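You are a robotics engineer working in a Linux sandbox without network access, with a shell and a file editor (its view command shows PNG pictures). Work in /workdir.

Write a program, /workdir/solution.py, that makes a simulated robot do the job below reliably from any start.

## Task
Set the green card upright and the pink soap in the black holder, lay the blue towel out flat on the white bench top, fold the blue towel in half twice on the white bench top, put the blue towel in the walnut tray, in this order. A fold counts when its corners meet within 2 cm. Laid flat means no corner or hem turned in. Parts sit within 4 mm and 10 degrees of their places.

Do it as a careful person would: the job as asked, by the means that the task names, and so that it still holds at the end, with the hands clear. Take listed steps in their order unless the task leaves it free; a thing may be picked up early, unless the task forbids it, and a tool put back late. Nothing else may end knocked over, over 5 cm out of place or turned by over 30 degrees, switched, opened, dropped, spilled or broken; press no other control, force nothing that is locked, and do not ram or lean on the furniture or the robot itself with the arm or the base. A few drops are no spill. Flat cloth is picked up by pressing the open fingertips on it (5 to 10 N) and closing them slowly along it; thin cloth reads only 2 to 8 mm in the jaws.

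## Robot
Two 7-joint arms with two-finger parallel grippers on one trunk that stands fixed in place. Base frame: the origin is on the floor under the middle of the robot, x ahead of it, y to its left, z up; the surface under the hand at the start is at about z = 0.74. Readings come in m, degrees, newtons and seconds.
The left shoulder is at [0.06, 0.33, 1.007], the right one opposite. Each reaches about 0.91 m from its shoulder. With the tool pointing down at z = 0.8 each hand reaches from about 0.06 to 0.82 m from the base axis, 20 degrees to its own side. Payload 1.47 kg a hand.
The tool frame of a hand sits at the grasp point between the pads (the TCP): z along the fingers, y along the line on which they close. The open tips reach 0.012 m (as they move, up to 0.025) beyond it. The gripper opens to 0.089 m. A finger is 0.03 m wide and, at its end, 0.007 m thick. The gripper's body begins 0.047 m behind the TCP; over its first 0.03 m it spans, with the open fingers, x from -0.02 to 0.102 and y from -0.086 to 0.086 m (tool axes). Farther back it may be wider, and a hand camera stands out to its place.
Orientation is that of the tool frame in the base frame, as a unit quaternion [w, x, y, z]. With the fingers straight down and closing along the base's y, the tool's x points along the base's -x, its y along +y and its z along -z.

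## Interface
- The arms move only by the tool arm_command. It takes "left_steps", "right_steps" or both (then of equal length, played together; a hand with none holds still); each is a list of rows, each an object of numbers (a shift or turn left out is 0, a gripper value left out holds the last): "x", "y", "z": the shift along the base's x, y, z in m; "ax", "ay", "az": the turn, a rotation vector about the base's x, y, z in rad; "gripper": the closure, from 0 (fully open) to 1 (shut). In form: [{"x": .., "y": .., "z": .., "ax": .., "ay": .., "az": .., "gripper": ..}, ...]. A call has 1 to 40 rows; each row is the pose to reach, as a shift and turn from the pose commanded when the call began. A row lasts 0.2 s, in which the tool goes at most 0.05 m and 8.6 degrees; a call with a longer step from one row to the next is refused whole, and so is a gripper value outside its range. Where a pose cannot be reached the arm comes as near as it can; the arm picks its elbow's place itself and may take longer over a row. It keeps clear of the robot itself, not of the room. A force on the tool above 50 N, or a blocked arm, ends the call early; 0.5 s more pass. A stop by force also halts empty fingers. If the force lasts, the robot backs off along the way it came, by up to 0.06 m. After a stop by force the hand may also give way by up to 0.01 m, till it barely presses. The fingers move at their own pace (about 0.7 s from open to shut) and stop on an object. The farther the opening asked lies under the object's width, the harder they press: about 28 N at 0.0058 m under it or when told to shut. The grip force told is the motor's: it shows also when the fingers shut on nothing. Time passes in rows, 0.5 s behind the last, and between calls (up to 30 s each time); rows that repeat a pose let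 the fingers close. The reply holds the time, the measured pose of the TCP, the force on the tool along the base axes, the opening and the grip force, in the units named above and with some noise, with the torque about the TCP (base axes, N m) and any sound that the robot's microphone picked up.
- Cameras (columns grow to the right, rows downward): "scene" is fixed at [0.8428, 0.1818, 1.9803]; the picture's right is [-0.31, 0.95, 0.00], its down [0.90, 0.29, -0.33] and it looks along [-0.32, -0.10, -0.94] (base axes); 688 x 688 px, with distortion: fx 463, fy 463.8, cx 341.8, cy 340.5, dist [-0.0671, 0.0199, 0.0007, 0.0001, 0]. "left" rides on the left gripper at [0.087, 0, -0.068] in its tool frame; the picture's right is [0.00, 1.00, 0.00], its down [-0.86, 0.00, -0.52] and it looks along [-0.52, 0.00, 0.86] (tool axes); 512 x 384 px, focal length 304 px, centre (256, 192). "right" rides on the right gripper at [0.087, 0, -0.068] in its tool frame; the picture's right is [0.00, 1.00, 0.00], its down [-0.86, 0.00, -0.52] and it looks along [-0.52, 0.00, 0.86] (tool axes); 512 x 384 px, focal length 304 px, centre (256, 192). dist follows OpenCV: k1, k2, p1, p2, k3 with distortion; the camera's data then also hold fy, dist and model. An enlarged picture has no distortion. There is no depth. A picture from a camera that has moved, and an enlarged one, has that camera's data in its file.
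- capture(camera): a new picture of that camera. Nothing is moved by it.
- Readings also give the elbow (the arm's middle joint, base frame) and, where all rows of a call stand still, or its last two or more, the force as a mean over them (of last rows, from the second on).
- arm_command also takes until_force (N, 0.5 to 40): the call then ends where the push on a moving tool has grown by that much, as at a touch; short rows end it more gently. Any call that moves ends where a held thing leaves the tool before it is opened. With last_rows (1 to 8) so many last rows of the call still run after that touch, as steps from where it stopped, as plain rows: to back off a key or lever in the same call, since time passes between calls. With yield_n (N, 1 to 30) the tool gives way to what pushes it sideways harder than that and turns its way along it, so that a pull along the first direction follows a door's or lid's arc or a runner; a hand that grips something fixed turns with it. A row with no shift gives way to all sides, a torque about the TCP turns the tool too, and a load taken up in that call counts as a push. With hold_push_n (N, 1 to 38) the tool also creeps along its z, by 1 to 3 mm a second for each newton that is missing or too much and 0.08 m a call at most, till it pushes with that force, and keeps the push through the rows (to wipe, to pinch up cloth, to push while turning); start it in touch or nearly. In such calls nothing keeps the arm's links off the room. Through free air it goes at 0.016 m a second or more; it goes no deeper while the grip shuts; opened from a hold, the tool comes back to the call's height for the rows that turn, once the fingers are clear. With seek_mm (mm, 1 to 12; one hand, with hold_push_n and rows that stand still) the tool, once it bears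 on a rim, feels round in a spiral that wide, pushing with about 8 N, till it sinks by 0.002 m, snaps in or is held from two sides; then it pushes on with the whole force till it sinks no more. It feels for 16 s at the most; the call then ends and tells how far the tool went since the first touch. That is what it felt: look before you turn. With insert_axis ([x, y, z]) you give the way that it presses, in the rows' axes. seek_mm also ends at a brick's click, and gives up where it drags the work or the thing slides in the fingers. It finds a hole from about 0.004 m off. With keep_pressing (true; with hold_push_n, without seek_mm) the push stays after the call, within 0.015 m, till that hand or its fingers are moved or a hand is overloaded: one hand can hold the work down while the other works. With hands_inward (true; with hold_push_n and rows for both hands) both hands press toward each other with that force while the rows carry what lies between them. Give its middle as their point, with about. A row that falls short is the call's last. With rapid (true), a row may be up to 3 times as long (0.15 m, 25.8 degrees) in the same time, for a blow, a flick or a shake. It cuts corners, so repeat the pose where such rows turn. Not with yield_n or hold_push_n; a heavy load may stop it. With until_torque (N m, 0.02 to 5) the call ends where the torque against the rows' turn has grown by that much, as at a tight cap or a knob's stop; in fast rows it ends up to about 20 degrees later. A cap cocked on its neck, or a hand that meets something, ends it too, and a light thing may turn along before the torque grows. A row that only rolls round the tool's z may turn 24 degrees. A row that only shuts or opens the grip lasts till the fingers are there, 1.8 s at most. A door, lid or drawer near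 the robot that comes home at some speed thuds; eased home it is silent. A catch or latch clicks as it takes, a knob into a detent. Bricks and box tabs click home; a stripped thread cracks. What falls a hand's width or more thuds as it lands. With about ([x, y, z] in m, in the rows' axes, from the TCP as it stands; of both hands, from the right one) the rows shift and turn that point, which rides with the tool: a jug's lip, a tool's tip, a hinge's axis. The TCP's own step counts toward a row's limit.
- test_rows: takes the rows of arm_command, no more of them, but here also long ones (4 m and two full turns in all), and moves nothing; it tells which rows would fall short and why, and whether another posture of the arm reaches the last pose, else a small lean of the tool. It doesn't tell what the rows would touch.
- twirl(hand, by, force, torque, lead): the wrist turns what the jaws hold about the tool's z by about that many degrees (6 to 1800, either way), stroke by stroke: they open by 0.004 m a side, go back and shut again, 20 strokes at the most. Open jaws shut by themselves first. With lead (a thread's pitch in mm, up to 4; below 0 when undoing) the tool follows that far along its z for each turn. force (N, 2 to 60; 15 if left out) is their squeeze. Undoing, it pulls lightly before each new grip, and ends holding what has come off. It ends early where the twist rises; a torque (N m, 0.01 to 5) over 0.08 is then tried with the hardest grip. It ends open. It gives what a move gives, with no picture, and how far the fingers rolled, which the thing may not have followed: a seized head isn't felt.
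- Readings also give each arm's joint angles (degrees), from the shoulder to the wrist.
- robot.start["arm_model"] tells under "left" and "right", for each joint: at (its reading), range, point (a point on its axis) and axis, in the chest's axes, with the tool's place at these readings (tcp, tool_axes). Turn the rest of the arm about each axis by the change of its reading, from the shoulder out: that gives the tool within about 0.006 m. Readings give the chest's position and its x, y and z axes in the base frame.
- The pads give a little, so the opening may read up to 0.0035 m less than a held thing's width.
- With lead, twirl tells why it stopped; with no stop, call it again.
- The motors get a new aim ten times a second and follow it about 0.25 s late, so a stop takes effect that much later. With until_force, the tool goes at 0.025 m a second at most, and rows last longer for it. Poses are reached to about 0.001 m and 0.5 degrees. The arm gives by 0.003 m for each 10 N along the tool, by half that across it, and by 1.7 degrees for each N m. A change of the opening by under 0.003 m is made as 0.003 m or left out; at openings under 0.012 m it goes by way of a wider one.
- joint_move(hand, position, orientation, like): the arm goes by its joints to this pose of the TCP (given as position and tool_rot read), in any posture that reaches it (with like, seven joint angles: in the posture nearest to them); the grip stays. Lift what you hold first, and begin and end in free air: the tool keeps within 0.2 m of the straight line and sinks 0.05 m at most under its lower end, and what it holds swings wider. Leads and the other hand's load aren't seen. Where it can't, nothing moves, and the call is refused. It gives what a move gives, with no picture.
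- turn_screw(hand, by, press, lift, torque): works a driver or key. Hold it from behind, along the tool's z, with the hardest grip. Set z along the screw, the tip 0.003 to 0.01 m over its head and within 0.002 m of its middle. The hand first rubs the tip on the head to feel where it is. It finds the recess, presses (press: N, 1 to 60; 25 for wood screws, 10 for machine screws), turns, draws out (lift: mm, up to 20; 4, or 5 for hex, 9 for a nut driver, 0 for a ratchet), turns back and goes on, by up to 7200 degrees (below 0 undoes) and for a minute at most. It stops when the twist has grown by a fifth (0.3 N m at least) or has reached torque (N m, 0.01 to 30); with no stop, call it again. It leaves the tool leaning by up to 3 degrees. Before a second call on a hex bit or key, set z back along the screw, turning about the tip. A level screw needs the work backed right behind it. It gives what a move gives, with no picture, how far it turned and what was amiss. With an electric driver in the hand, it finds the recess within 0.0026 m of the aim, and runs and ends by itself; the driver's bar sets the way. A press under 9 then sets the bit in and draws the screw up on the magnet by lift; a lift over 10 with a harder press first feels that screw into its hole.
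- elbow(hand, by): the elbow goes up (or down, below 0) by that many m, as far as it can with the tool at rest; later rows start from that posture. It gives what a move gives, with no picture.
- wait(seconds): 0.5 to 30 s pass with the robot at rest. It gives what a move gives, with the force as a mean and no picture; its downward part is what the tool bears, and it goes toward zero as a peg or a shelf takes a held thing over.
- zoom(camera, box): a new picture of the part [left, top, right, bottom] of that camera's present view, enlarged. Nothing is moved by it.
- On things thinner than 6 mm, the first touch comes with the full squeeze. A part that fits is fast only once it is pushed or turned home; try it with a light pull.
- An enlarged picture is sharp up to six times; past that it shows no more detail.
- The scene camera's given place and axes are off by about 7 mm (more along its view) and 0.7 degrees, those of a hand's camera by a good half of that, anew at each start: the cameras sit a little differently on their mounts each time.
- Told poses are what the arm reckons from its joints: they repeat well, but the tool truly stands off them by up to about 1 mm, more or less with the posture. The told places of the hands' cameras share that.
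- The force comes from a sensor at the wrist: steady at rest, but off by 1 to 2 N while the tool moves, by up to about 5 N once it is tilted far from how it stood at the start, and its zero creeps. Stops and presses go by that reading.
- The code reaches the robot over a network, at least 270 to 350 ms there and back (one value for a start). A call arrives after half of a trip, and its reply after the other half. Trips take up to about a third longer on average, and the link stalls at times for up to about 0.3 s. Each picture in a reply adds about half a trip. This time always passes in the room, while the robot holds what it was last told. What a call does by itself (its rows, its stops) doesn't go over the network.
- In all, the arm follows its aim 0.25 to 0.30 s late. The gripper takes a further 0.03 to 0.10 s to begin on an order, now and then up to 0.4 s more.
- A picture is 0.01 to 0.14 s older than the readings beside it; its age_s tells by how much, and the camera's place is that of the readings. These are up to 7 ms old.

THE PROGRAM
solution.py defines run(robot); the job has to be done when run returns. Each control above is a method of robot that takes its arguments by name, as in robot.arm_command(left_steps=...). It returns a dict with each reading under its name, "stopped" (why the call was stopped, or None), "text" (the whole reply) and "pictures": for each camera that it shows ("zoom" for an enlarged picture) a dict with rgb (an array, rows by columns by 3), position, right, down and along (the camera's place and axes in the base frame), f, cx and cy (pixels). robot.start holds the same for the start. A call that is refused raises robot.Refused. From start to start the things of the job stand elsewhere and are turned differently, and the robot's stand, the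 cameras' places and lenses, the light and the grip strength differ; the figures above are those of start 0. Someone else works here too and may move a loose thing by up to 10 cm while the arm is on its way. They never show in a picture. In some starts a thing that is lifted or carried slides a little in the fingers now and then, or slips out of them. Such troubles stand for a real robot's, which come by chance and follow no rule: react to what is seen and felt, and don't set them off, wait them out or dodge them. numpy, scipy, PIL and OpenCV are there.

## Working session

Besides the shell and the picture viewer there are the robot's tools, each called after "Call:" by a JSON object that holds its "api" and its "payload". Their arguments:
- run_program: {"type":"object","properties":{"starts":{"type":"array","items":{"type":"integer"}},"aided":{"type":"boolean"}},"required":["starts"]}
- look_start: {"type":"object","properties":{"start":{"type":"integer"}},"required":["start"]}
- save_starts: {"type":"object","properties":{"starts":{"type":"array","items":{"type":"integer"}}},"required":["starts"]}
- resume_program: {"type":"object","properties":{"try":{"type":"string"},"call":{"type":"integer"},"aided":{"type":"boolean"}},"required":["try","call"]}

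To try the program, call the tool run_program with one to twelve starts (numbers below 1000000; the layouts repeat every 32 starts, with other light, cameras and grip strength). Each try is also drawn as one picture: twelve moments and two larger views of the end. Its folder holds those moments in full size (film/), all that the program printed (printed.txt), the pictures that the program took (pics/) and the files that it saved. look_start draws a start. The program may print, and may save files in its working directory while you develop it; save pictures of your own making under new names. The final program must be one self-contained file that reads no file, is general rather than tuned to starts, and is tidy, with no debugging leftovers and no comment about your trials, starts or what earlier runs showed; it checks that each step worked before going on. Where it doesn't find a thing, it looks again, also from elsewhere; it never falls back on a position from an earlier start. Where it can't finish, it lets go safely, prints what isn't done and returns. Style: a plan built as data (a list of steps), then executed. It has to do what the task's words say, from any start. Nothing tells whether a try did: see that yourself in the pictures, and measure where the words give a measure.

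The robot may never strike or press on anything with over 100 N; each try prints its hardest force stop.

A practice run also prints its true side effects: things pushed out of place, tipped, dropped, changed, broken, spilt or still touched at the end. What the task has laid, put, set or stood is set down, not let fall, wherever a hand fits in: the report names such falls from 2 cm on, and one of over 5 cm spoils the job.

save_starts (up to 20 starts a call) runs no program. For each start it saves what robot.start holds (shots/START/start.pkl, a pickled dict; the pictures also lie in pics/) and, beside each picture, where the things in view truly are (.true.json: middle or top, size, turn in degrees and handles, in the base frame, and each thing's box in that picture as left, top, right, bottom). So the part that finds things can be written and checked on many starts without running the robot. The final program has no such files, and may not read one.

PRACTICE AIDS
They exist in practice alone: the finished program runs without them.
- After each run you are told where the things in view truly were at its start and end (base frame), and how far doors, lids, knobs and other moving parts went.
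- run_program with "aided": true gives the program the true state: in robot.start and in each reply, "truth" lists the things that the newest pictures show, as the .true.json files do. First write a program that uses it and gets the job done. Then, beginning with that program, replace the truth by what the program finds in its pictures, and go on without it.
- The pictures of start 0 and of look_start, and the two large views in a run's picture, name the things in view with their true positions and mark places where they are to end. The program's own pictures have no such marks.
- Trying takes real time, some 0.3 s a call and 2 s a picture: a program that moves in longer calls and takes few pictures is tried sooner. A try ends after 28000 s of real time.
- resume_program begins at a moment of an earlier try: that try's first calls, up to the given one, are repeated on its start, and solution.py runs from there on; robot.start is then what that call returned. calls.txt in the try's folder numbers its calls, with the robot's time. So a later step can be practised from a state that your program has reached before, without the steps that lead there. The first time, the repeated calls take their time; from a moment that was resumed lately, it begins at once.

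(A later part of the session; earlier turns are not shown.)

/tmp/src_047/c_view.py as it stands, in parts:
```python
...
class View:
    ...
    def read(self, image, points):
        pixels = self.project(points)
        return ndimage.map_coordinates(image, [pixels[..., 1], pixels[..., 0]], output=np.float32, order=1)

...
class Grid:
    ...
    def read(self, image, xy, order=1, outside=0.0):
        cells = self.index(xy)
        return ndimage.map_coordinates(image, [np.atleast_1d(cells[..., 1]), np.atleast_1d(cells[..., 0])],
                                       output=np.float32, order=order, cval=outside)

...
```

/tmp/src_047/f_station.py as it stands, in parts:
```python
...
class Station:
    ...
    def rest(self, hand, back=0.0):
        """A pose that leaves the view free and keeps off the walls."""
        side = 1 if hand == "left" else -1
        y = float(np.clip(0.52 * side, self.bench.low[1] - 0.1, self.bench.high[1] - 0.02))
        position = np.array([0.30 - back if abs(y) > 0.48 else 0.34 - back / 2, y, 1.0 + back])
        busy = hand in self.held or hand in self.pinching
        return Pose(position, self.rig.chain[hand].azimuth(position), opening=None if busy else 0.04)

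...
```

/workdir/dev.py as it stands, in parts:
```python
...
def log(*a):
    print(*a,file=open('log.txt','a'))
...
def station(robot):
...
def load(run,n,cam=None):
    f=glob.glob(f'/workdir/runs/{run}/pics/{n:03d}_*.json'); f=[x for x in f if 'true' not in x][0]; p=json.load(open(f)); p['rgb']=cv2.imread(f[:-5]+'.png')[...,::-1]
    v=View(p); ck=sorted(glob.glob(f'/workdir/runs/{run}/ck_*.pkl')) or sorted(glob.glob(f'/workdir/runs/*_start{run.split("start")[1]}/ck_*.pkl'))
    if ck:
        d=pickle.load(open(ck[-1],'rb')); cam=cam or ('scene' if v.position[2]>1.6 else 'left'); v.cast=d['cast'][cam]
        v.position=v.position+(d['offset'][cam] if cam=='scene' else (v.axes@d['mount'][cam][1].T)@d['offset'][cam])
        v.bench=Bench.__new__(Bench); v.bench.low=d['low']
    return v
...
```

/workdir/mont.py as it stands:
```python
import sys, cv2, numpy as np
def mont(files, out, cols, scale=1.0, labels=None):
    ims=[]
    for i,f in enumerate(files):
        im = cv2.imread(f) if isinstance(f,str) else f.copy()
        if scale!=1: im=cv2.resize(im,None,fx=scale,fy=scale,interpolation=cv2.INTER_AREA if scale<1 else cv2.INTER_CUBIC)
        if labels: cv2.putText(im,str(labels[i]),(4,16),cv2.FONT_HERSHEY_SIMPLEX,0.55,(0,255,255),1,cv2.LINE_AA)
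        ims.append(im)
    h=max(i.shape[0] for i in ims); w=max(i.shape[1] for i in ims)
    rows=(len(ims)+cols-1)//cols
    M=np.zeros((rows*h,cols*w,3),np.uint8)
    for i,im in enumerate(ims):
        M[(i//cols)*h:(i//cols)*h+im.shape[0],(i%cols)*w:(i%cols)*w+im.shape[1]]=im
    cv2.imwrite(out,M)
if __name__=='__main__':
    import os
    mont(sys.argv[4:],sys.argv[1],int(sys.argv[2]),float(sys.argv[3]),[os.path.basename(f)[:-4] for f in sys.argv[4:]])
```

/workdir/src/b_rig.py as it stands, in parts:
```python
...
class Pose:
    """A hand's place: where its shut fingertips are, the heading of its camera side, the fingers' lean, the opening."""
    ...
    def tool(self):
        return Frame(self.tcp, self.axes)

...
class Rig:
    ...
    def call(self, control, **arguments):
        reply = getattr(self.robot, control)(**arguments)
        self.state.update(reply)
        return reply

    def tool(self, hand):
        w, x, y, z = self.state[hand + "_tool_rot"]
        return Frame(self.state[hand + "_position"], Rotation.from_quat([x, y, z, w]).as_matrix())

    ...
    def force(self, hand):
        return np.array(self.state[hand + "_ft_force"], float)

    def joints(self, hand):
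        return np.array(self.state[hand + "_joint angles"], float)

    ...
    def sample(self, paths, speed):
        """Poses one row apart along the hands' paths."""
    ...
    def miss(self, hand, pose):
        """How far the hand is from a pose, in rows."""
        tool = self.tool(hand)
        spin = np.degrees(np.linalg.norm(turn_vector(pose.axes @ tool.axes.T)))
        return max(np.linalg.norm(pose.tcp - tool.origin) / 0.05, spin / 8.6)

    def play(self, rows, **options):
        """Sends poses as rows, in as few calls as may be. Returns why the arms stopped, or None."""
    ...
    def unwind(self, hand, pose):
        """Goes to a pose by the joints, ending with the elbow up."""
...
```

```bash
cd /workdir; cat src/i_flat.py src/j_fold.py; cat dev.py; cat lg.sh
```

```text
# ---------------------------------------------------------------- laying the towel out

class Spreader:
    """Lays the towel out flat: it finds its way to the two corners of a short hem, lifts them and draws the rest out."""

    def __init__(self, cloth):
        self.cloth, self.rig, self.station = cloth, cloth.rig, cloth.station
        self.twists = cycle((0, 70, -70, 180))
        self.doubts, self.failed = {}, []
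        self.room = self.site = None

    def choose_site(self):
        self.room = Room(self.station)
        reaches = [(h, (end * (LENGTH / 2 - 0.04), SIDE[h] * 0.13), limit) for h in HANDS for end, limit in ((1, 0.82), (-1, 0.72))]
        cost, self.site = self.room.site(LENGTH, WIDTH, reaches)
        log('  flat site', round(cost, 2), self.site.origin[:2].round(2), round(self.site.yaw))  # DEV

    def trail_site(self, anchor):
        """Where one hand can draw the towel out behind it so that the other gets at its corners, after the cost."""
        free = other(anchor)
        reaches = [(anchor, (0.21, 0.0), 0.68), (anchor, (-0.25, 0.0), 0.8), (free, (0.2, 0.0), 0.76), (free, (0.02, 0.0), 0.72)]
        pairs = [{anchor: (-0.25, 0.0), free: point} for point in ((0.02, 0.06), (0.02, -0.06), (0.2, 0.0))]
        return self.room.site(0.52, 0.24, reaches, pairs, 0.09, range(-180, 180, 10), taper=0.4)

    def wide_site(self, span):
        """Where the hands can lay a long edge: the hand that keeps hold, the way they go, their span, the site."""
        options = []
        for anchor, way, width in product(HANDS, (-1, 1), {min(span - 0.01, limit) for limit in (0.27, 0.34, 0.42)}):
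            corner = (-0.12 * way, SIDE[anchor] * (width / 2 if span < 0.44 else width / 4))
            reaches = [(h, (0.14 * x, SIDE[h] * width / 2), 0.77) for h in HANDS for x in (-1, 1)] + [(other(anchor), corner, 0.74)]
            pair = {anchor: (0.14 * way, SIDE[anchor] * width / 2), other(anchor): corner}
            cost, site = self.room.site(0.31, width + 0.04, reaches, [pair], yaws=range(-50, 51, 10))
            options.append((cost + 4 * (span - width) + 0.5 * max(self.doubts[anchor] - 1.5, 0), anchor, way, width, site))
        log('  wide site', [round(float(x), 2) if not isinstance(x, (str, Frame)) else x for x in min(options, key=lambda option: option[0])[:4]])  # DEV
        return min(options, key=lambda option: option[0])[1:]

    def cost(self, hand, corner, along):
        tried = sum(np.linalg.norm(place - corner.tip) < 0.012 for place in self.failed)
        return self.cloth.approach(hand, Pinch.at(corner, along))[0] + corner.doubt + 3 * tried

    def take(self, corners, hems):
        self.failed += [corner.tip for corner in corners.values()]
        self.doubts.update({h: corner.doubt for h, corner in corners.items()})
        self.doubts.update({h: corner.doubt for h, corner in self.cloth.take_corners(corners, hems).items()})
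        self.cloth.raise_grips()
        self.failed.clear()

    def take_hem(self, outline):
        """Takes two free corners that a whole short hem joins, if there are such."""
        options = []
        for left, right in product([c for c in outline.corners if c.doubt < 2.5], repeat=2):
            line = right.tip - left.tip
            along = unit(line)
            if 0.25 < np.linalg.norm(line) < 0.315 and min((left.edges @ along).max(), (right.edges @ -along).max()) > 0.94:
                cost = self.cost("left", left, along) + self.cost("right", right, -along) + 5 * (1 + along[1])
                options.append((cost, {"left": left, "right": right}, {"left": along, "right": -along}))
        cost, corners, hems = min(options, key=lambda option: option[0], default=(99, None, None))
        if cost < 16:
            self.take(corners, hems)
        return cost < 16

    def take_first(self, outline):
        """Takes a free corner, if there is one."""
        trails = {h: self.trail_site(h)[0] for h in HANDS}
        options = [(self.cost(h, c, hem) + 2 * (trails[h] - min(trails.values())), h, c, hem)
                   for h in HANDS for c in outline.corners for hem in c.edges]
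        cost, hand, corner, hem = min(options, key=lambda option: option[0], default=(99, None, None, None))
        if cost < 10:
            self.take({hand: corner}, {hand: hem})
        return cost < 10

    def take_second(self):
        """Takes another corner with the free hand, best one that a short hem joins to the held one."""
        anchor, = self.cloth.holding
        hand, held, options = other(anchor), self.rig.position(anchor)[:2], []
        for corner in self.cloth.look().corners:
            span = np.linalg.norm(held - corner.tip)
            for hem in corner.edges if span > 0.16 and corner.doubt < 5 else []:
                joined = hem @ unit(held - corner.tip) > 0.85
                options.append((self.cost(hand, corner, hem) + corner.doubt + 2 * (not joined) + 4 * (span > 0.31), corner, hem))
        cost, corner, hem = min(options, key=lambda option: option[0], default=(99, None, None))
        log('  second', round(cost, 1), np.round([o[0] for o in options], 1))  # DEV
        if cost < 17:
            self.take({hand: corner}, {hand: hem})

    def haul(self, outline):
        """Draws the heap to where both hands get at it, and so also changes its shape."""
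        goal = self.room.site(0.34, 0.3, [(h, (0.1, 0.0), 0.68) for h in HANDS])[1].origin[:2]
        depth = ndimage.distance_transform_edt(outline.mask) * outline.grid.cell
        places = outline.grid.places((depth > 0.025) & (depth < 0.035))
        middle = outline.points.mean(0)
        way = goal - middle if np.linalg.norm(goal - middle) > 0.05 else direction(np.random.uniform(0, 360)) * 0.08
        pinches = [Pinch(places[np.argmax(places @ way)], direction(angle), 0.06) for angle in (0, 45, 90, 135)]
        _, facing, hand, pinch = min([(*self.cloth.approach(h, p), h, p) for h in HANDS for p in pinches], key=lambda o: o[0])
        self.cloth.hover({hand: pinch}, {hand: facing})
        self.cloth.pinch({hand: pinch}, {hand: facing}, feel=True)
        pose = self.rig.pose(hand).but(lean=(0.0, 0.0))
        self.rig.go({hand: [self.rig.leaning(hand, pose.but(at_height(way * share, 0.0), z=TOP + z))
                            for share, z in ((0.1, 0.07), (0.9, 0.07), (1.0, 0.03))]}, 0.15)
        self.cloth.let_go([hand])

    def trail(self):
        """Lets the towel hang from one corner and draws it out over the bench."""
        anchor, = self.cloth.holding
        site = self.trail_site(anchor)[1]
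        self.cloth.park()
        self.cloth.raise_grips()
        self.cloth.carry(site, [(0.21, 0.55), (0.2, 0.5), (-0.2, 0.08), (-0.25, 0.04)], twist=next(self.twists) * -SIDE[anchor])
        self.cloth.centre = site.origin[:2]

    def hang(self):
        """Lifts the two held corners and finds out how far apart they are."""
        start = max(-0.29, 0.2 - self.site.origin[0])
        self.cloth.carry(self.site, [(-0.1, 0.3), (start, 0.46)], float(np.clip(self.cloth.edge()[2] - 0.02, 0.2, 0.36)))
        return self.cloth.stretch(0.5)

    def lay_wide(self, span):
        """Lays a long hem or a diagonal down, so that the other corners show, and keeps one end of it."""
        anchor, way, width, site = self.wide_site(span)
        self.cloth.carry(site, [(-0.14 * way, 0.37), (-0.14 * way, 0.3), (0.09 * way, 0.06), (0.14 * way, 0.022)], width)
        self.cloth.centre = site.origin[:2]
        self.cloth.let_go([other(anchor)])

    def draw_out(self, span):
        """Draws the towel, held by a short hem, away from the robot onto the bench; its lower hem meets the top trailing."""
        start, end = self.site.inward(self.cloth.edge()[0])[0], LENGTH / 2 - 0.04
        stops = [(start + 0.01, 0.43), (start + 0.12, 0.395), (start + 0.2, 0.33), (end - 0.05, 0.06), (end, 0.02)]
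        self.cloth.carry(self.site, stops, span - 0.006)
        self.cloth.let_go(HANDS)
        self.cloth.centre = self.site.origin[:2]

    def advance(self):
        """One move towards a flat towel, by what the hands hold. Returns whether it ended with the towel drawn out."""
        if not self.cloth.holding:
            outline = self.cloth.look()
            if not self.take_hem(outline) and not self.take_first(outline):
                self.haul(outline)
        elif len(self.cloth.holding) == 1:
            self.trail()
            self.take_second()
        else:
            span = self.hang()
            if 0.22 < span < 0.285:
                self.draw_out(span)
                return True
            self.lay_wide(span)
            self.take_second()
        return False

    def lies_flat(self):
        outline = self.cloth.look()
        tips = np.array([corner.tip for corner in outline.sheet(self.site.yaw)])
        spans = np.linalg.norm(tips[[0, 1, 2, 3, 0, 1]] - tips[[1, 2, 3, 0, 2, 3]], axis=1)
        full = np.array([WIDTH, LENGTH] * 2 + [math.hypot(WIDTH, LENGTH)] * 2)
        scale = np.clip(np.median(spans / full), 0.985, 1.015)
        filled = outline.area / cv2.contourArea(tips.astype(np.float32))
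        log('  flat?', ((spans / scale - full) * 1000).round(), round(scale, 3), round(filled, 3))  # DEV
        return np.all(np.abs(spans / scale - full) < 0.013) and 0.96 < filled < 1.03

    def spread(self):
        self.choose_site()
        for _ in range(8):
            try:
                if self.advance():
                    return
            except Trouble as trouble:
                show(self.rig, f'trouble {trouble}')  # DEV
                self.cloth.let_go(self.cloth.empty_hands())
        raise Trouble("no short hem of the towel could be taken")


# ---------------------------------------------------------------- folding the towel and putting it away

class Folder:
    """Folds the near end of the flat towel onto the far end, then its right side onto its left."""

    PINCH_DRAG = 0.023
    SPRING = (0.044, 0.048)
    SKEW = 0.008

    def __init__(self, cloth):
        self.cloth, self.rig, self.station = cloth, cloth.rig, cloth.station
        self.yaw = 0.0

    def sheet(self, z):
        corners = self.cloth.look(z).sheet(self.yaw)
        self.yaw = angle_of(corners[2].tip + corners[3].tip - corners[0].tip - corners[1].tip)
        return corners

    def arch(self, starts, ends, shares, tilt=(0.0, 0.0)):
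        """Poses on the arches along which the hands turn cloth over; their tilt fades on the way."""
        paths = {h: [] for h in starts}
        for (hand, start), share in product(starts.items(), shares):
            way = ends[hand] - start.position
            position = (start.position + way * (share + (1 - math.cos(math.pi * share)) / 2) / 2
                        + UP * 0.35 * np.linalg.norm(way) * math.sin(math.pi * share))
            paths[hand].append(self.rig.leaning(hand, start.but(position=position, lean=np.multiply(tilt, 1 - share))))
        return paths

    def turn_over(self, bases, aim, z, tilt=(0.0, 0.0)):
        """Carries the held edge over to two corners, looks at them on the way and lets go where `aim` says."""
        starts = {h: self.rig.pose(h) for h in HANDS}
        self.rig.go(self.arch(starts, aim(bases), np.linspace(0.1, 0.7, 6), tilt), 0.16)
        self.cloth.check_grips()
        seen = {h: self.cloth.close_look(h, corner, z, 0.05) for h, corner in bases.items()}
        if not any(seen.values()):
            raise Trouble("the towel's corners are not where they were")
        bases = {h: seen[h] or bases[h].moved(seen[other(h)].tip - bases[other(h)].tip) for h in HANDS}
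        self.rig.go(self.arch(starts, aim(bases), (0.8, 0.9, 1.0), tilt), 0.1)
        self.cloth.check_grips()
        dev_fold(self, 'down')  # DEV
        self.cloth.let_go(HANDS)

    def first_fold(self):
        near_left, near_right, far_right, far_left = self.sheet(TOP + 0.005)
        hem, way = unit(near_right.tip - near_left.tip), direction(self.yaw)
        self.cloth.take_corners({"left": near_left, "right": near_right}, {"left": hem, "right": -hem})
        middle, _, span = self.cloth.edge()
        crease = [(near.tip + far.tip) / 2 for near, far in ((near_left, far_left), (near_right, far_right))]
        pull = max(0.0, min(max(far_left.tip[0], far_right.tip[0]) - self.PINCH_DRAG - 0.6,
                            self.station.bench.margin(crease).min() - self.PINCH_DRAG - 0.06,
                            min(self.rig.position(h)[0] for h in HANDS) - 0.21))
        self.rig.go({h: [self.rig.pose(h).but(at_height(-way * pull * share, 0.0), z=TOP + 0.025) for share in (0.1, 1.0)]
                     for h in HANDS}, 0.15)

        def aim(bases):
            side = unit(bases["left"].tip - bases["right"].tip)
            centre = (bases["left"].tip + bases["right"].tip) / 2 + self.SPRING[0] * across(side) + self.SKEW * side
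            side = direction(angle_of(side) + math.degrees(self.SKEW / 0.2))
            return {h: at_height(centre + SIDE[h] * span / 2 * side, TOP + 0.017) for h in HANDS}

        shift = -way * (pull + self.PINCH_DRAG)
        self.turn_over({"left": far_left.moved(shift), "right": far_right.moved(shift)}, aim, TOP + 0.005)
        self.cloth.centre = self.cloth.centre + shift + way * LENGTH / 4

    def side_pinches(self, near, far):
        """The two grips on the right side of the once folded towel."""
        hem = unit(near.tip - far.tip)
        inward = across(-hem)
        return [Pinch(corner.tip + along * way + 0.017 * inward, way, tilt=14 * inward, height=0.017)
                for corner, along, way in ((near, 0.028, -hem), (far, 0.022, hem))]

    def second_fold(self):
        near_left, near_right, far_right, far_left = self.sheet(TOP + 0.01)
        way = across(direction(self.yaw))
        options = []
        for hands in (HANDS, HANDS[::-1]):
            pinches = dict(zip(hands, self.side_pinches(near_right, far_right)))
            costs, facings = zip(*(self.cloth.approach(h, pinch) for h, pinch in pinches.items()))
            starts = {h: self.cloth.pose_for(h, pinches[h], facing) for h, facing in zip(hands, facings)}
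            paths = self.arch(starts, {h: start.position + at_height(0.21 * way, 0.02) for h, start in starts.items()},
                              (0.0, 0.5, 1.0), 14 * way)
            gap = min(self.rig.gap(dict(zip(hands, poses))) for poses in zip(*paths.values()))
            cost = sum(costs) + sum(self.cloth.effort(h, path[-1]) for h, path in paths.items()) + 200 * max(0.04 - gap, 0)
            log('  second fold', hands, np.round(costs, 1), facings, round(gap, 3), round(cost, 1))  # DEV
            options.append((cost, hands, dict(zip(hands, facings)), pinches))
        _, (near, far), facings, pinches = min(options, key=lambda option: option[0])
        self.cloth.hover(pinches, facings)
        closer = [self.cloth.close_look(h, corner, TOP + 0.008) for h, corner in ((near, near_right), (far, far_right))]
        if not closer[1]:
            raise Trouble("a corner of the towel is not where it was")
        closer[0] = closer[0] or near_right.moved(closer[1].tip - far_right.tip)
        self.cloth.pinch(dict(zip((near, far), self.side_pinches(*closer))), facings)
        span = self.cloth.edge()[2]

        def aim(bases):
            hem = unit(bases[near].tip - bases[far].tip)
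            place = bases[far].tip + 0.022 * hem + self.SPRING[1] * across(hem)
            return {far: at_height(place, TOP + 0.035), near: at_height(place + span * hem, TOP + 0.035)}

        shift = -way * self.PINCH_DRAG
        self.turn_over({near: near_left.moved(shift), far: far_left.moved(shift)}, aim, TOP + 0.01, 14 * way)
        self.cloth.centre = self.cloth.centre + shift + way * WIDTH / 4
import glob, os, time, json
for _f in sorted(glob.glob('/workdir/src/*.py')):
    exec(compile(open(_f).read(), _f, 'exec'), globals())
np.set_printoptions(precision=4, suppress=True, linewidth=200)
def truth(r, name):
    st = r.state if hasattr(r,'state') else r
    for t in st.get('truth') or []:
        if t['name']==name: return t
def proj(p, X):
    v=np.asarray(X)-p['position']; return np.array([p['cx']+p['f']*(v@p['right'])/(v@p['along']), p['cy']+p['f']*(v@p['down'])/(v@p['along'])])
def szoom(rig, X, half=0.25):
    p=rig.robot.start['pictures']['scene'] if 'scene' in rig.robot.start['pictures'] else None
    if p is None:
        p=rig.call('capture',camera='scene')['pictures']['scene']; rig.robot.start['pictures']['scene']=p
    u,w=proj(p,X); s=half*p['f']/((np.asarray(X)-p['position'])@p['along'])
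    return rig.call('zoom',camera='scene',box=[int(max(u-s,0)),int(max(w-s,0)),int(min(u+s,688)),int(min(w+s,688))])
def log(*a):
    print(*a,file=open('log.txt','a'))
def show(rig, tag):
    s=rig.state
    log(f"[{s['clock']:.1f} rt{time.time()-T0:.0f}] {tag} {(s.get('stopped') or '')[:70]}", *[f"{h[0]}: p={rig.position(h).round(3)} F={rig.force(h)} o={rig.opening(h)}" for h in HANDS])
T0=time.time()

def xpinch(rig, poses, force=6, opening=0.04, n=2):
    rig.move({h:[p.but(z=max(p.position[2]+0.05,0.83),opening=opening),p] for h,p in poses.items()})
    P={h:p.but(z=0.748) for h,p in poses.items()}
    rig.move({h:[p] for h,p in P.items()},speed=0.1)
    P={h:rig.pose(h) for h in poses}
    rig.play({h:[p]*3+[p.but(opening=o) for o in np.linspace(opening,0,n+1)[1:]] for h,p in P.items()},hold_push_n=force); show(rig,'pinched')
def near_heading(rig,h,pos,hd):
    az=rig.chain[h].azimuth(pos); return az+wrap(hd-az,180)
def park(rig):
    rig.move({'left':[Pose([0.25,0.55,1.0],45,opening=0.04)],'right':[Pose([0.25,-0.55,1.0],-45,opening=0.04)]})
def tc(rig):
    t=truth(rig,'blue towel'); C=np.array(t['own_corners']); log('  corners',C.tolist(),'open',t['lies_open'],'top',t['top_z'],'edges',np.linalg.norm(C-np.roll(C,-1,0),axis=1).round(3)); return C
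def variant():
    n=int(open('/workdir/variant').read()); open('/workdir/variant','w').write(str(n+1)); log('variant',n); return n
def look(rig,half=0.3):
    c=truth(rig,'blue towel')['centre']; szoom(rig,c,half); return tc(rig)
def aside(rig,hands=HANDS):
    rig.move({h:[Pose([0.30,0.42*(1 if h=='left' else -1),0.95],rig.pose(h).heading,opening=0.04)] for h in hands})

def autolean(rig,h,p):
    d=np.asarray(p)-rig.chain[h].shoulder; r=np.linalg.norm(d[:2])
    for l in np.radians(np.arange(0,62,2)):
        if math.hypot(r-0.272*math.sin(l)-0.076*math.cos(l), d[2]+0.272*math.cos(l)-0.076*math.sin(l))<0.62: break
    return unit(d[:2])*math.degrees(l)
def xfold(rig,src,dst,opening=0.04,inset=0.014,short=0.047,peak=0.35,zend=0.755,lean0=0):
    P={}; d={}
    for h in src:
        d[h]=unit(dst[h]-src[h]); p=at_height(src[h]+d[h]*inset,0.78)
        hd=near_heading(rig,h,p,angle_of(d[h])+90)
        P[h]=Pose(p,hd,direction(hd)*(lean0.get(h,0) if lean0 else 0))
    xpinch(rig,P,opening=opening)
    way={}
    for h in src:
        a=P[h].position[:2]; b=dst[h]-d[h]*short; L=np.linalg.norm(b-a)
        pts=[at_height(a+(b-a)*(0.5*(1-np.cos(t))/2+0.5*t/np.pi),0.745+(zend-0.745)*t/np.pi+peak*L*np.sin(t)) for t in np.linspace(0,np.pi,9)[1:]]
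        way[h]=[P[h].but(position=q,lean=autolean(rig,h,q)) for q in pts]
    rig.move(way,speed=0.15); show(rig,'over'); look(rig,0.25)
    rig.move({h:[rig.pose(h).but(opening=0.04)]+[rig.pose(h).but(z=0.88,lean=autolean(rig,h,rig.pose(h).but(z=0.88).position))] for h in src},speed=0.2); show(rig,'released')
    aside(rig,list(src))
def epinch(rig,h,edge,d,force,opening,tilt,gap=0.003,z=0.752,sweep=0.0):
    p=at_height(edge+d*(opening/2-gap),z); P=Pose(p,near_heading(rig,h,p,angle_of(d)+90),d*tilt)
    rig.move({h:[P.but(z=0.81,opening=opening),P]})
    rig.play({h:[P]*4+[P.but(opening=opening*(1-s),shift=at_height(d*sweep*s,0)) for s in (0.33,0.67,1)]+[P.but(opening=0,shift=at_height(d*sweep,0))]},hold_push_n=force)
    show(rig,f'pinch F{force} o{opening} t{tilt} g{gap} s{sweep}')
    return P
def fold2(rig,h,src,dst,mode,opening=0.05,F=10,short=0.06,peak=0.45,zend=0.775,endlean=0,inset=None):
    d=unit(dst-src)
    p=at_height(src+d*(inset if inset is not None else opening/2+0.002 if mode=='A' else 0.018),0.752)
    P=Pose(p,near_heading(rig,h,p,angle_of(d)+(90 if mode=='A' else 0)))
    rig.move({h:[P.but(z=0.83,opening=opening),P]})
    rig.play({h:[P]*4+[P.but(opening=opening*s) for s in (0.5,0)]},hold_push_n=F); show(rig,'pinched')
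    a=p[:2]; b=dst-d*short; L=np.linalg.norm(b-a)
    ts=np.linspace(0,np.pi,9)[1:]
    pts=[at_height(a+(b-a)*(0.5*(1-np.cos(t))/2+0.5*t/np.pi),0.748+(zend-0.748)*t/np.pi+peak*L*np.sin(t)) for t in ts]
    rig.move({h:[P.but(position=q,lean=autolean(rig,h,q)-d*endlean*t/np.pi) for q,t in zip(pts,ts)]},speed=0.15); show(rig,'over'); rig.call('capture',camera=h); tc(rig)
    Q=rig.pose(h)
    rig.move({h:[Q.but(opening=0.06),Q.but(z=0.88,lean=autolean(rig,h,Q.but(z=0.88).position))]},speed=0.2)
    aside(rig,[h])

def hzoom(rig,h,X,half):
    A=rig.tool(h).axes; pos=rig.tool(h).origin+A@[0.087,0,-0.068]
    p=dict(position=pos,right=A@[0,1,0],down=A@[-0.857,0,-0.515],along=A@[-0.515,0,0.857],f=304,cx=256,cy=192)
    u,w=proj(p,X); s=half*304/((np.asarray(X)-pos)@p['along'])
    u=np.clip(u,s,512-s); w=np.clip(w,0.75*s,384-0.75*s)
    return rig.call('zoom',camera=h,box=[int(u-s),int(w-0.75*s),int(u+s),int(w+0.75*s)])

def spread(C):
    return np.linalg.norm(C[:,None,:2]-C[None,:,:2],axis=2).max().round(4)
def press_close(rig,P,F,op):
    Q={h:rig.pose(h) for h in P}
    rig.play({h:[q]*5+[q.but(opening=op*s) for s in (0.75,0.5,0.25,0)] for h,q in Q.items()},hold_push_n=F); show(rig,'pinched')
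def arc(a,b,z0,z1,peak,n=8):
    L=np.linalg.norm(b-a); ts=np.linspace(0,np.pi,n+1)[1:]
    return [at_height(a+(b-a)*(0.5*(1-np.cos(t))/2+0.5*t/np.pi),z0+(z1-z0)*t/np.pi+peak*L*np.sin(t)) for t in ts], ts/np.pi
def rot2(a): return np.array([[np.cos(np.radians(a)),-np.sin(np.radians(a))],[np.sin(np.radians(a)),np.cos(np.radians(a))]])
def offs(rig,ref):
    t=truth(rig,'blue towel'); C=np.array(t['own_corners'])[:,:2]; Q=np.array(t['corners'])[:,:2]
    E=Q-np.roll(Q,1,0); a=np.degrees(np.angle(np.sum(np.linalg.norm(E,axis=1)*np.exp(4j*np.arctan2(E[:,1],E[:,0]))))/4); a=ref+wrap(a-ref,90)
    o=(C-C.mean(0))@rot2(a)*1000
    log('  offs',o.round(0).astype(int).tolist(),'ang',round(a),'spread',spread(C),'open',t['lies_open'],'top',t['top_z'],'centre',t['centre']); return o
def apinch(rig,P,d,op,w,F,n=8):
    Q={h:rig.pose(h) for h in P}; D={h:at_height(d[h] if isinstance(d,dict) else d,0) for h in P}
    rig.play({h:[q]*6+[q.but(opening=op-(op-w)*s,shift=D[h]*(op-w)*s/2) for s in np.linspace(0,1,n+1)[1:]]+[q.but(opening=0,shift=D[h]*(op-w)/2)] for h,q in Q.items()},hold_push_n=F); show(rig,'pinched')
def fit(rig,h,p): return p.but(lean=autolean(rig,h,p.position),opening=p.opening)
def home(rig,hands=HANDS):
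    for h in hands:
        s=1 if h=='left' else -1
        P=Pose([0.30,0.52*s,1.0],38*s); q=rig.chain[h].solve(P.tcp,P.axes)
        x,y,z,w=Rotation.from_matrix(P.axes).as_quat()
        try: rig.call('joint_move',hand=h,position=P.tcp.tolist(),orientation=[w,x,y,z],like=np.degrees(q).tolist())
        except rig.robot.Refused as e: log('refused',e)
        log('home',h,rig.state['clock'],rig.joints(h),rig.state['stopped'])

import pickle, traceback
_call=Rig.call
def _counted(self,control,**a):
    r=_call(self,control,**a); self.n=getattr(self,'n',0)+1
    if control=='arm_command' and ('short' in r['text'] or 'not reach' in r['text']): log('   TEXT',self.n,r['text'][:300].replace('\n',' '))
    return r
Rig.call=_counted
SHAPES={s.name:s for s in (HOLDER,CARD,SOAP,TRAY)}
def checkpoint(st,tag='',extra=None):
    n=st.rig.n; log(f'[{st.rig.state["clock"]:.0f} rt{time.time()-T0:.0f}] CK {n} {tag}')
    pickle.dump(dict(n=n,pics=st.pics,mount={h:(f.origin,f.axes) for h,f in st.eyes.mount.items()},cast=st.eyes.cast,offset=st.eyes.offset,low=st.bench.low,
        things={s.name:(f.origin,f.axes) for s,f in st.things.items()},held={h:(s.name,g.origin,g.axes) for h,(s,g) in st.held.items()},clutter=st.clutter,heap=st.heap,extra=extra,clock=st.rig.state['clock'],tcp=st.rig.tool('left').origin),open(f'ck_{n}.pkl','wb'))
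def station(robot):
    if robot.start['clock']<0.01:
        st=Station(robot); st.pics=robot.start['pictures']; st.extra=None; return st,True
    for f in sorted(glob.glob('/workdir/runs/*/ck_*.pkl'),reverse=True):
        if f.split('/')[3].split('_start')[1].split('_')[0]!=os.getcwd().split('_start')[1].split('_')[0]: continue
        d=pickle.load(open(f,'rb'))
        if abs(d['clock']-robot.start['clock'])<1.5 and np.linalg.norm(d['tcp']-robot.start['left_position'])<0.003: break
    else: raise Exception('no checkpoint %s'%robot.start['clock'])
    log('resumed',f)
    robot.start['pictures']=d['pics']; st=Station(robot); st.pics=d['pics']; st.rig.n=d['n']
    st.eyes.mount={h:Frame(*v) for h,v in d['mount'].items()}; st.eyes.cast=d['cast']; st.eyes.offset=d['offset']; st.bench.low=d['low']
    st.things={SHAPES[n]:Frame(*v) for n,v in d['things'].items()}; st.held={h:(SHAPES[n],Frame(o,a)) for h,(n,o,a) in d['held'].items()}
    st.clutter=d['clutter']; st.heap=d['heap']; st.extra=d['extra']; return st,False
def load(run,n,cam=None):
    f=glob.glob(f'/workdir/runs/{run}/pics/{n:03d}_*.json'); f=[x for x in f if 'true' not in x][0]; p=json.load(open(f)); p['rgb']=cv2.imread(f[:-5]+'.png')[...,::-1]
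    v=View(p); ck=sorted(glob.glob(f'/workdir/runs/{run}/ck_*.pkl')) or sorted(glob.glob(f'/workdir/runs/*_start{run.split("start")[1]}/ck_*.pkl'))
    if ck:
        d=pickle.load(open(ck[-1],'rb')); cam=cam or ('scene' if v.position[2]>1.6 else 'left'); v.cast=d['cast'][cam]
        v.position=v.position+(d['offset'][cam] if cam=='scene' else (v.axes@d['mount'][cam][1].T)@d['offset'][cam])
        v.bench=Bench.__new__(Bench); v.bench.low=d['low']
    return v
def dev_parts(F,hand,part,holder):
    T={t['name']:t for t in F.rig.state.get('truth') or []}; tool=F.rig.tool(hand); g=F.station.held[hand][1]
    if part.shape.name in T and HOLDER.name in T:
        log('   err(tool axes) held',((tool@g).outward(UP*part.shape.size[2]/2)-T[part.shape.name]['centre'])@tool.axes*1000,'holder',(holder.origin+UP*0.015-T[HOLDER.name]['centre'])@tool.axes*1000)
def dev_draw(v,O,C=None,size=400,z=TOP+0.005):
    im=np.ascontiguousarray(O.grid.from_above(v,z)[0][...,::-1]); im=np.clip(im*(200/max(np.percentile(im,90),60)),0,255).astype(np.uint8); im[~O.seen]//=2
    k=size/im.shape[0]; im=cv2.resize(im,None,fx=k,fy=k,interpolation=cv2.INTER_AREA)
    P=lambda p: tuple(np.round(O.grid.index(p)*k).astype(int).tolist())
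    for c in O.corners[:5]:
        if c.doubt>7: continue
        col=(0,200,0) if c.doubt<2 else (0,165,255)
        for e,l in zip(c.edges,c.lengths): cv2.line(im,P(c.tip),P(c.tip+e*min(l,0.08)),col,1,cv2.LINE_AA)
        cv2.putText(im,'%.1f'%c.doubt,tuple(np.add(P(c.tip),-c.inward*16+[-12,4]).astype(int).tolist()),0,0.45,(0,0,255),1,cv2.LINE_AA)
    if C is not None:
        for i,c in enumerate(C): cv2.putText(im,str(i),tuple(np.add(P(c),(-4,4)).tolist()),0,0.4,(0,255,255),1,cv2.LINE_AA)
    return im
def dev_truth(c):
    t=truth(c.rig,'blue towel'); return (np.array(t['own_corners']),t['lies_open']) if t and 'own_corners' in t else (None,None)
def dev_outline(c,view,O):
    C,op=dev_truth(c); n=c.rig.n
    cv2.imwrite(f'o_{n:03d}.png',dev_draw(view,O,C))
    log(f'[{c.rig.state["clock"]:.0f} rt{time.time()-T0:.0f}] look {n} area {O.area/LENGTH/WIDTH:.2f} open {op}',*['| %.1f %s'%(k.doubt,'' if C is None else '#%d d%.0f'%(np.linalg.norm(C[:,:2]-k.tip,axis=1).argmin(),1000*np.linalg.norm(C[:,:2]-k.tip,axis=1).min())) for k in O.corners[:4] if k.doubt<6])
def dev_corner(c,hand,view,O,corner,near):
    C,op=dev_truth(c); n=c.rig.n
    cv2.imwrite(f'c_{n:03d}.png',dev_draw(view,O,C,250))
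    if not near: return log('  close',n,hand,'none')
    k=near[0]; log('  close',n,hand,'doubt %.1f moved'%k.doubt,((k.tip-corner.tip)*1000).round(),'' if C is None else '#%d d%.1f'%(np.linalg.norm(C[:,:2]-k.tip,axis=1).argmin(),1000*np.linalg.norm(C[:,:2]-k.tip,axis=1).min()))
def dev_fold(F,tag):
    if tag=='down': F.rig.call('capture',camera='left')
    t=truth(F.rig,'blue towel')
    if not t or 'own_corners' not in t: return
    C=np.array(t['own_corners']); R=rot2(F.yaw); Z=((C[:,2]-TOP)*1000).round().astype(int).tolist(); C=C[:,:2]
    if spread(C)>0.15:
        out=[]
        for a,b in((0,3),(1,2)):
            lo,hi=(a,b) if Z[a]<Z[b] else (b,a); out.append((((C[lo]@R)[1]),((C[hi]-C[lo])@R*1000).round().astype(int).tolist()))
        log(f'[{F.rig.state["clock"]:.0f} rt{time.time()-T0:.0f}]',tag,'top-base L,R',[o[1] for o in sorted(out,reverse=True)],'z',Z,'open',t['lies_open'])
    else:
        o=np.argsort(Z); log(f'[{F.rig.state["clock"]:.0f} rt{time.time()-T0:.0f}]',tag,'layers',((C[o]-C[o[0]])@R*1000).round().astype(int).tolist(),'z',sorted(Z),'#',o.tolist(),'SPREAD %.1f'%(spread(C)*1000),'open',t['lies_open'],'top',t['top_z'])
def dev_sheet(F,z,tag):
    K=F.sheet(z); T=np.array([k.tip for k in K]); log('  sides',(np.linalg.norm(T-np.roll(T,-1,0),axis=1)*1000).round(),'yaw %.0f'%F.yaw,T.mean(0).round(3)); dev_fold(F,tag)
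#!/bin/bash
# lg.sh RUN [starts]
r=$1; shift
for d in runs/${r}_start*; do s=${d##*start}; if [ $# -gt 0 ] && ! [[ " $* " == *" $s "* ]]; then continue; fi; echo "== $s"; grep -v -E '^(in hand|   err|lowered|true up)' $d/log.txt | sed -E 's/F=\[[^]]*\] //g; s/ +/ /g; s/; the commanded.*one//' | cut -c1-${W:-170}; done
```

```bash
cd /workdir; W=220 ./lg.sh 051; cat runs/051_start57/calls.txt | tail -25; ls runs/051_start57 runs/051_start57/pics | head -80; python3 - <<'E'
import json,glob
f=sorted(glob.glob('/workdir/runs/051_start57/pics/*.true.json'))[-1]
print(json.dumps(json.load(open(f)))[:2500])
E
```

```text
== 57
resumed /workdir/runs/048_start57/ck_92.pkl
 flat site 0.03 [0.57 0.02] 0
[212 rt6] look 94 area 0.99 open 0.99 | 0.0 #2 d2 | 0.0 #1 d7 | 0.2 #0 d6 | 0.3 #3 d2
 flat? [ 2. -3. -6. 6. 1. -1.] 0.986 1.025
True
[212 rt8] look 95 area 0.99 open 0.99 | 0.0 #1 d7 | 0.0 #2 d2 | 0.2 #0 d5 | 0.2 #3 d2
 close 97 left doubt 0.1 moved [-4. 7.] #0 d0.5
 close 98 right doubt 0.0 moved [-6. 2.] #1 d1.2
[225.0 rt32] pinched lean [0, 0] l: p=[0.348 0.153 0.743] o=0.0055 r: p=[ 0.347 -0.105 0.743] o=0.0055
 close 103 left doubt 0.1 moved [13. 11.] #3 d2.9
 close 104 right doubt 0.0 moved [15. -4.] #2 d1.2
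[237 rt84] down top-base L,R [[-49, 7], [-40, 9]] z [18, 19, 5, 3] open 0.52
[248 rt103] look 110 area 0.51 open 0.52 | 0.4 #2 d216 | 3.2 #2 d5 | 3.2 #0 d212
 sides [296. 215. 300. 210.] yaw 1 [0.508 0.018]
[248 rt103] FOLD1 top-base L,R [[-10, 9], [2, 13]] z [12, 13, 4, 3] open 0.52
[248 rt103] CK 110 fold1
[248 rt104] look 111 area 0.51 open 0.52 | 0.1 #0 d211 | 0.2 #2 d217
 second fold ('left', 'right') [1.7 1.1] (180, 180) -0.055 22.9
 second fold ('right', 'left') [1.8 2. ] (180, 180) -0.038 20.3
Traceback (most recent call last):
 File "solution.py", line 6, in run
 F.second_fold(); dev_sheet(F,TOP+0.02,'FOLD2'); checkpoint(st,'fold2')
 ~~~~~~~~~~~~~^^
 File "/workdir/src/j_fold.py", line 89, in second_fold
 self.cloth.hover(pinches, facings)
 ~~~~~~~~~~~~~~~~^^^^^^^^^^^^^^^^^^
 File "/workdir/src/h_cloth.py", line 147, in hover
 self.rig.travel({h: self.pose_for(h, p, facings[h]).but(z=TOP + 0.1, opening=p.opening) for h, p in pinches.items()})
 ~~~~~~~~~~~~~~~^^^^^^^^^^^^^^^^^^^^^^^^^^^^^^^^^^^^^^^^^^^^^^^^^^^^^^^^^^^^^^^^^^^^^^^^^^^^^^^^^^^^^^^^^^^^^^^^^^^^^^
 File "/workdir/src/b_rig.py", line 209, in travel
 self.go({h: self.route(h, goal, height) for h, goal in goals.items()})
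 ~~~~~~~^^^^^^^^^^^^^^^^^^^^^^^^^^^^^^^^^^^^^^^^^^^^^^^^^^^^^^^^^^^^^^^
 File "/workdir/src/b_rig.py", line 198, in go
 raise Trouble(stopped or "an arm fell short")
<run_path>.Trouble: the hands would meet

87 195.6 s arm_command
88 198.1 s arm_command
89 203.9 s arm_command
90 207.5 s arm_command
91 211.6 s arm_command
92 211.9 s zoom
93 212.8 s capture
94 213.4 s zoom
95 214.1 s zoom
96 217.8 s arm_command
97 218.2 s zoom
98 218.7 s zoom
99 220.8 s arm_command
100 225.0 s arm_command
101 228.2 s arm_command
102 232.3 s arm_command
103 232.6 s zoom
104 233.2 s zoom
105 236.8 s arm_command
106 237.2 s capture
107 240.8 s arm_command
108 244.4 s arm_command
109 248.2 s joint_move
110 248.6 s zoom
111 249.3 s zoom
runs/051_start57:
c_097.png
c_098.png
c_103.png
c_104.png
calls.txt
ck_110.pkl
film
film.png
log.txt
o_094.png
o_095.png
o_110.png
o_111.png
pics
printed.txt
solution.py

runs/051_start57/pics:
119_zoom.json
119_zoom.png
120_scene.json
120_scene.png
121_zoom.json
121_zoom.png
122_zoom.json
122_zoom.png
124_zoom.json
124_zoom.png
125_zoom.json
125_zoom.png
131_zoom.json
131_zoom.png
132_zoom.json
132_zoom.png
134_left.json
134_left.png
139_zoom.json
139_zoom.png
140_zoom.json
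140_zoom.pngTraceback (most recent call last):
  File "<stdin>", line 2, in <module>
IndexError: list index out of range
```

```bash
cd /workdir; cat t15.py; cat lay.py | head -40; cat ed.py; cat sheet.py
```

```text
exec(open('/workdir/dev.py').read())
from lay import layout, rect
import sys
def log(*a): pass
START=pickle.load(open('shots/0/start.pkl','rb'))
class FakeRobot:
    class Refused(Exception): pass
    def __init__(s): s.start=dict(START)
def fake(s):
    T=layout(s); st=Station.__new__(Station); st.rig=Rig(FakeRobot()); st.eyes=None
    st.bench=Bench.__new__(Bench); st.bench.low=np.array(T['white bench top']['top'][:2])-Bench.SIZE/2
    tr=T.get('walnut tray') or T['tray']; c=tr.get('centre',tr.get('top')); H=T['black holder']; G=T['green card']
    st.things={HOLDER:Frame.level(at_height(H['centre'],TOP),H['yaw']),TRAY:Frame.level(at_height(c,TOP),tr['yaw'] if abs(wrap(tr['yaw'],180))<45 else tr['yaw']+90)}
    rc=np.array(G['centre'][:2])+0.042*direction(G['yaw']+90)
    if 'oak card rack' in T: rc=T['oak card rack']['centre']
    st.clutter=Frame.level(at_height(rc,TOP),G['yaw']).outward([(x,y,0) for x in np.arange(-0.05,0.051,0.006) for y in np.arange(-0.063,0.064,0.006)])[:,:2]
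    st.held={}; st.pinching={}; st.heap=np.zeros((0,2)); return st
def canvas(st,S=190):
    im=np.full((int(1.1*S),int(1.5*S),3),255,np.uint8); y0=st.bench.low[1]+0.695
    P=lambda p: np.round(np.stack([(0.75+y0-np.asarray(p)[...,1])*S,(1.07-np.asarray(p)[...,0])*S],-1)).astype(np.int32)
    cv2.fillPoly(im,[P(rect(st.bench.low+Bench.SIZE/2,Bench.SIZE,0))],(225,225,225))
    for sh,col in((HOLDER,(0,0,0)),(TRAY,(30,60,120))): cv2.fillPoly(im,[P(rect(st.things[sh].origin,sh.size,st.things[sh].yaw))],col)
    cv2.fillPoly(im,[cv2.convexHull(P(st.clutter))],(0,150,200))
    for sy,col in((0.33,(0,160,0)),(-0.33,(0,0,255))): cv2.circle(im,tuple(P([0.06,sy]).tolist()),4,col,-1)
    cv2.rectangle(im,(0,0),(im.shape[1]-1,im.shape[0]-1),(0,0,0),1); return im,P
def save(ims):
    ims+=[ims[0]*0]*(-len(ims)%6); cv2.imwrite('v/a.png',np.vstack([np.hstack(ims[i:i+6]) for i in range(0,len(ims),6)]))
if __name__=='__main__':
    ims=[]
    for s in range(32):
        st=fake(s); t=time.time(); S=Spreader(Cloth(st)); S.choose_site(); S.doubts={h:0 for h in HANDS}
        im,P=canvas(st); cv2.polylines(im,[P(rect(S.site.origin,(LENGTH,WIDTH),S.site.yaw))],True,(255,120,0),1); txt=f'{s}'
        for h,col in(('left',(0,160,0)),('right',(0,0,255))):
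            c,f=S.trail_site(h); a,b=P(f.outward([(0.22,0,0),(-0.25,0,0)])).tolist(); cv2.arrowedLine(im,a,b,col,1,cv2.LINE_AA); txt+=' %.1f'%c
        for span,col in((0.40,(200,0,200)),):
            an,way,w,f=S.wide_site(span); cv2.polylines(im,[P(rect(f.origin,(0.28,w),f.yaw))],True,col,1); cv2.circle(im,P(f.outward((0.14*way,SIDE[an]*w/2,0))).tolist(),4,col,-1)
        cv2.putText(im,txt+' t%.1f'%(time.time()-t),(2,12),0,0.45,(0,0,0),1); ims.append(im)
    save(ims)
import json,glob,numpy as np,cv2
def layout(s):
    T={}
    for f in sorted(glob.glob(f'/workdir/shots/{s}/pics/000_*.true.json')):
        for t in json.load(open(f))['things']: T.setdefault(t['name'],t)
    return T
def rect(c,size,yaw):
    a=np.radians(yaw); R=np.array([[np.cos(a),-np.sin(a)],[np.sin(a),np.cos(a)]])
    return np.array(c[:2])+(np.array([[1,1],[1,-1],[-1,-1],[-1,1]])*np.array(size[:2])/2)@R.T
if __name__=='__main__':
    ims=[]
    S=190
    for s in range(32):
        T=layout(s); im=np.full((int(1.2*S),int(1.6*S),3),255,np.uint8)
        b=T['white bench top']; y0=b['top'][1]
        P=lambda p: np.round(np.stack([(0.8+y0-np.asarray(p)[...,1])*S,(1.17-np.asarray(p)[...,0])*S],-1)).astype(np.int32)
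        cv2.fillPoly(im,[P(rect(b['top'],b['size'],b['yaw']))],(225,225,225))
        for n,t in T.items():
            if n in('white bench top',): continue
            if n=='blue towel': cv2.polylines(im,[P(np.array(t['corners']))],True,(255,120,0),1); continue
            if 'size' not in t: continue
            c=t.get('centre',t.get('top')); 
            cv2.fillPoly(im,[P(rect(c,t['size'],t['yaw']))],{'tray':(30,60,120),'walnut tray':(30,60,120),'black holder':(0,0,0),'pink soap':(200,150,255)}.get(n,(0,150,200)))
        for sy,col in((0.33,(0,160,0)),(-0.33,(0,0,255))):
            for r in (0.72,0.85): cv2.circle(im,tuple(P([0.06,sy]).tolist()),int(r*S),col,1,cv2.LINE_AA)
            cv2.circle(im,tuple(P([0.06,sy]).tolist()),4,col,-1)
        cv2.putText(im,f"{s} {b['top'][0]:.2f} {y0:.2f}",(2,12),0,0.45,(0,0,0),1)
        cv2.rectangle(im,(0,0),(im.shape[1]-1,im.shape[0]-1),(0,0,0),1)
        ims.append(im)
    ims+=[ims[0]*0]*4
    cv2.imwrite('v/a.png',np.vstack([np.hstack(ims[i:i+6]) for i in range(0,36,6)]))
def sub(f,*pairs):
    f='/workdir/src/'+f if '/' not in f else f
    s=open(f).read()
    for a,b in zip(pairs[::2],pairs[1::2]):
        assert s.count(a)==1,(f,a,s.count(a))
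        s=s.replace(a,b)
    open(f,'w').write(s)
import sys,glob
from mont import *
pat=sys.argv[1:]; fs=[]
H=int(pat.pop(0)); cols=int(pat.pop(0))
for p in pat: fs+=[f for f in sorted(glob.glob(p)) if '/000_' not in f]
ims=[cv2.imread(f) for f in fs]
ims=[cv2.resize(i,(int(i.shape[1]*H/i.shape[0]),H),interpolation=cv2.INTER_AREA) for i in ims]
mont(ims,'v/a.png',cols,1,[f.split('/')[1].split('start')[-1]+':'+f.split('/')[-1][:-4] for f in fs])
```

```bash
cd /workdir; cat > solution.py <<'E'
exec(open('/workdir/dev.py').read())
def run(robot):
    try:
        st,fresh=station(robot); rig=st.rig
        for h in HANDS: rig.unwind(h,st.rest(h))
        def test(P,tag):
            rows={h+'_steps':[rig.row(p,rig.tool(h)) for p in ps] for h,ps in P.items()}
            try: r=rig.call('test_rows',**rows); log(tag,'gap',[round(rig.gap({h:ps[i] for h,ps in P.items()}),3) for i in range(len(P['left']))],r['text'][:600].replace('\n',' '))
            except robot.Refused as e: log(tag,'refused',e)
        Z=0.9
        rig.go({'left':[Pose((0.6,0.25,Z),0,opening=0.05)],'right':[Pose((0.36,-0.3,Z),90,opening=0.05)]})
        rig.go({'right':[Pose((0.36,-0.2,Z),170,opening=0.05)]})
        for y in (-0.2,-0.1,0,0.1,0.2):
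            test({'left':[Pose((0.6,y,Z),0)]*6,'right':[Pose((x,y,Z),170) for x in (0.36,0.40,0.43,0.46,0.48,0.5)]},f'y {y}')
        for y in (-0.1,0.0,0.1,0.18):
          for x in (0.36,0.40,0.43,0.45):
            P={'left':Pose((0.6,y,Z),0),'right':Pose((x,y,Z),178)}
            s=rig.play(rig.sample({h:[p] for h,p in P.items()},0.2))
            log(y,x,'gap %.3f'%rig.gap(P),'miss',[round(rig.miss(h,p),2) for h,p in P.items()],s,rig.joints('left'),rig.joints('right'),rig.force('left'),rig.force('right'))
          rig.call('capture',camera='scene')
          rig.play(rig.sample({'right':[Pose((0.36,y,Z),178)]},0.2))
    except Exception: log(traceback.format_exc())
E
```

```text
(no output)
```

Call:
{"api": "run_program", "payload": {"starts": [57], "aided": true}}

```text
start 57: the program ran to its end; ended at 49 s after 33 calls; force stops 0; side effects: none; picture: runs/052_start57/film.png
truly, at the start (base frame, m): black holder middle [0.454, 0.364, 0.755], turned 7.0 degrees; green card middle [0.608, 0.286, 0.783], turned -75.0 degrees; pink soap middle [0.418, 0.2, 0.749], turned -164.0 degrees; blue towel middle [0.457, 0.03, 0.761], its own corners [[0.387, 0.034, 0.743], [0.47, -0.077, 0.743], [0.591, 0.126, 0.743], [0.344, 0.035, 0.766]], 28% lying open; white bench top top [0.629, 0.0, 0.74], turned -90.0 degrees; tray top [0.563, -0.332, 0.745], turned -75.0 degrees; cream card middle [0.648, 0.297, 0.783], turned -75.0 degrees; oak card rack middle [0.649, 0.297, 0.751], turned -75.0 degrees; red card middle [0.689, 0.309, 0.783], turned -75.0 degrees; walnut tray middle [0.563, -0.332, 0.752], turned -75.0 degrees
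truly, at the end (base frame, m): black holder middle [0.454, 0.364, 0.755], turned 7.0 degrees; green card middle [0.608, 0.286, 0.783], turned -75.0 degrees; pink soap middle [0.418, 0.2, 0.749], turned -164.0 degrees; blue towel middle [0.457, 0.03, 0.761], its own corners [[0.387, 0.034, 0.743], [0.47, -0.077, 0.743], [0.591, 0.126, 0.743], [0.344, 0.035, 0.766]], 28% lying open; white bench top top [0.629, 0.0, 0.74], turned -90.0 degrees; tray top [0.563, -0.332, 0.745], turned -75.0 degrees; cream card middle [0.648, 0.297, 0.783], turned -75.0 degrees; red card middle [0.689, 0.309, 0.783], turned -75.0 degrees; oak card rack middle [0.649, 0.297, 0.751], turned -75.0 degrees
```

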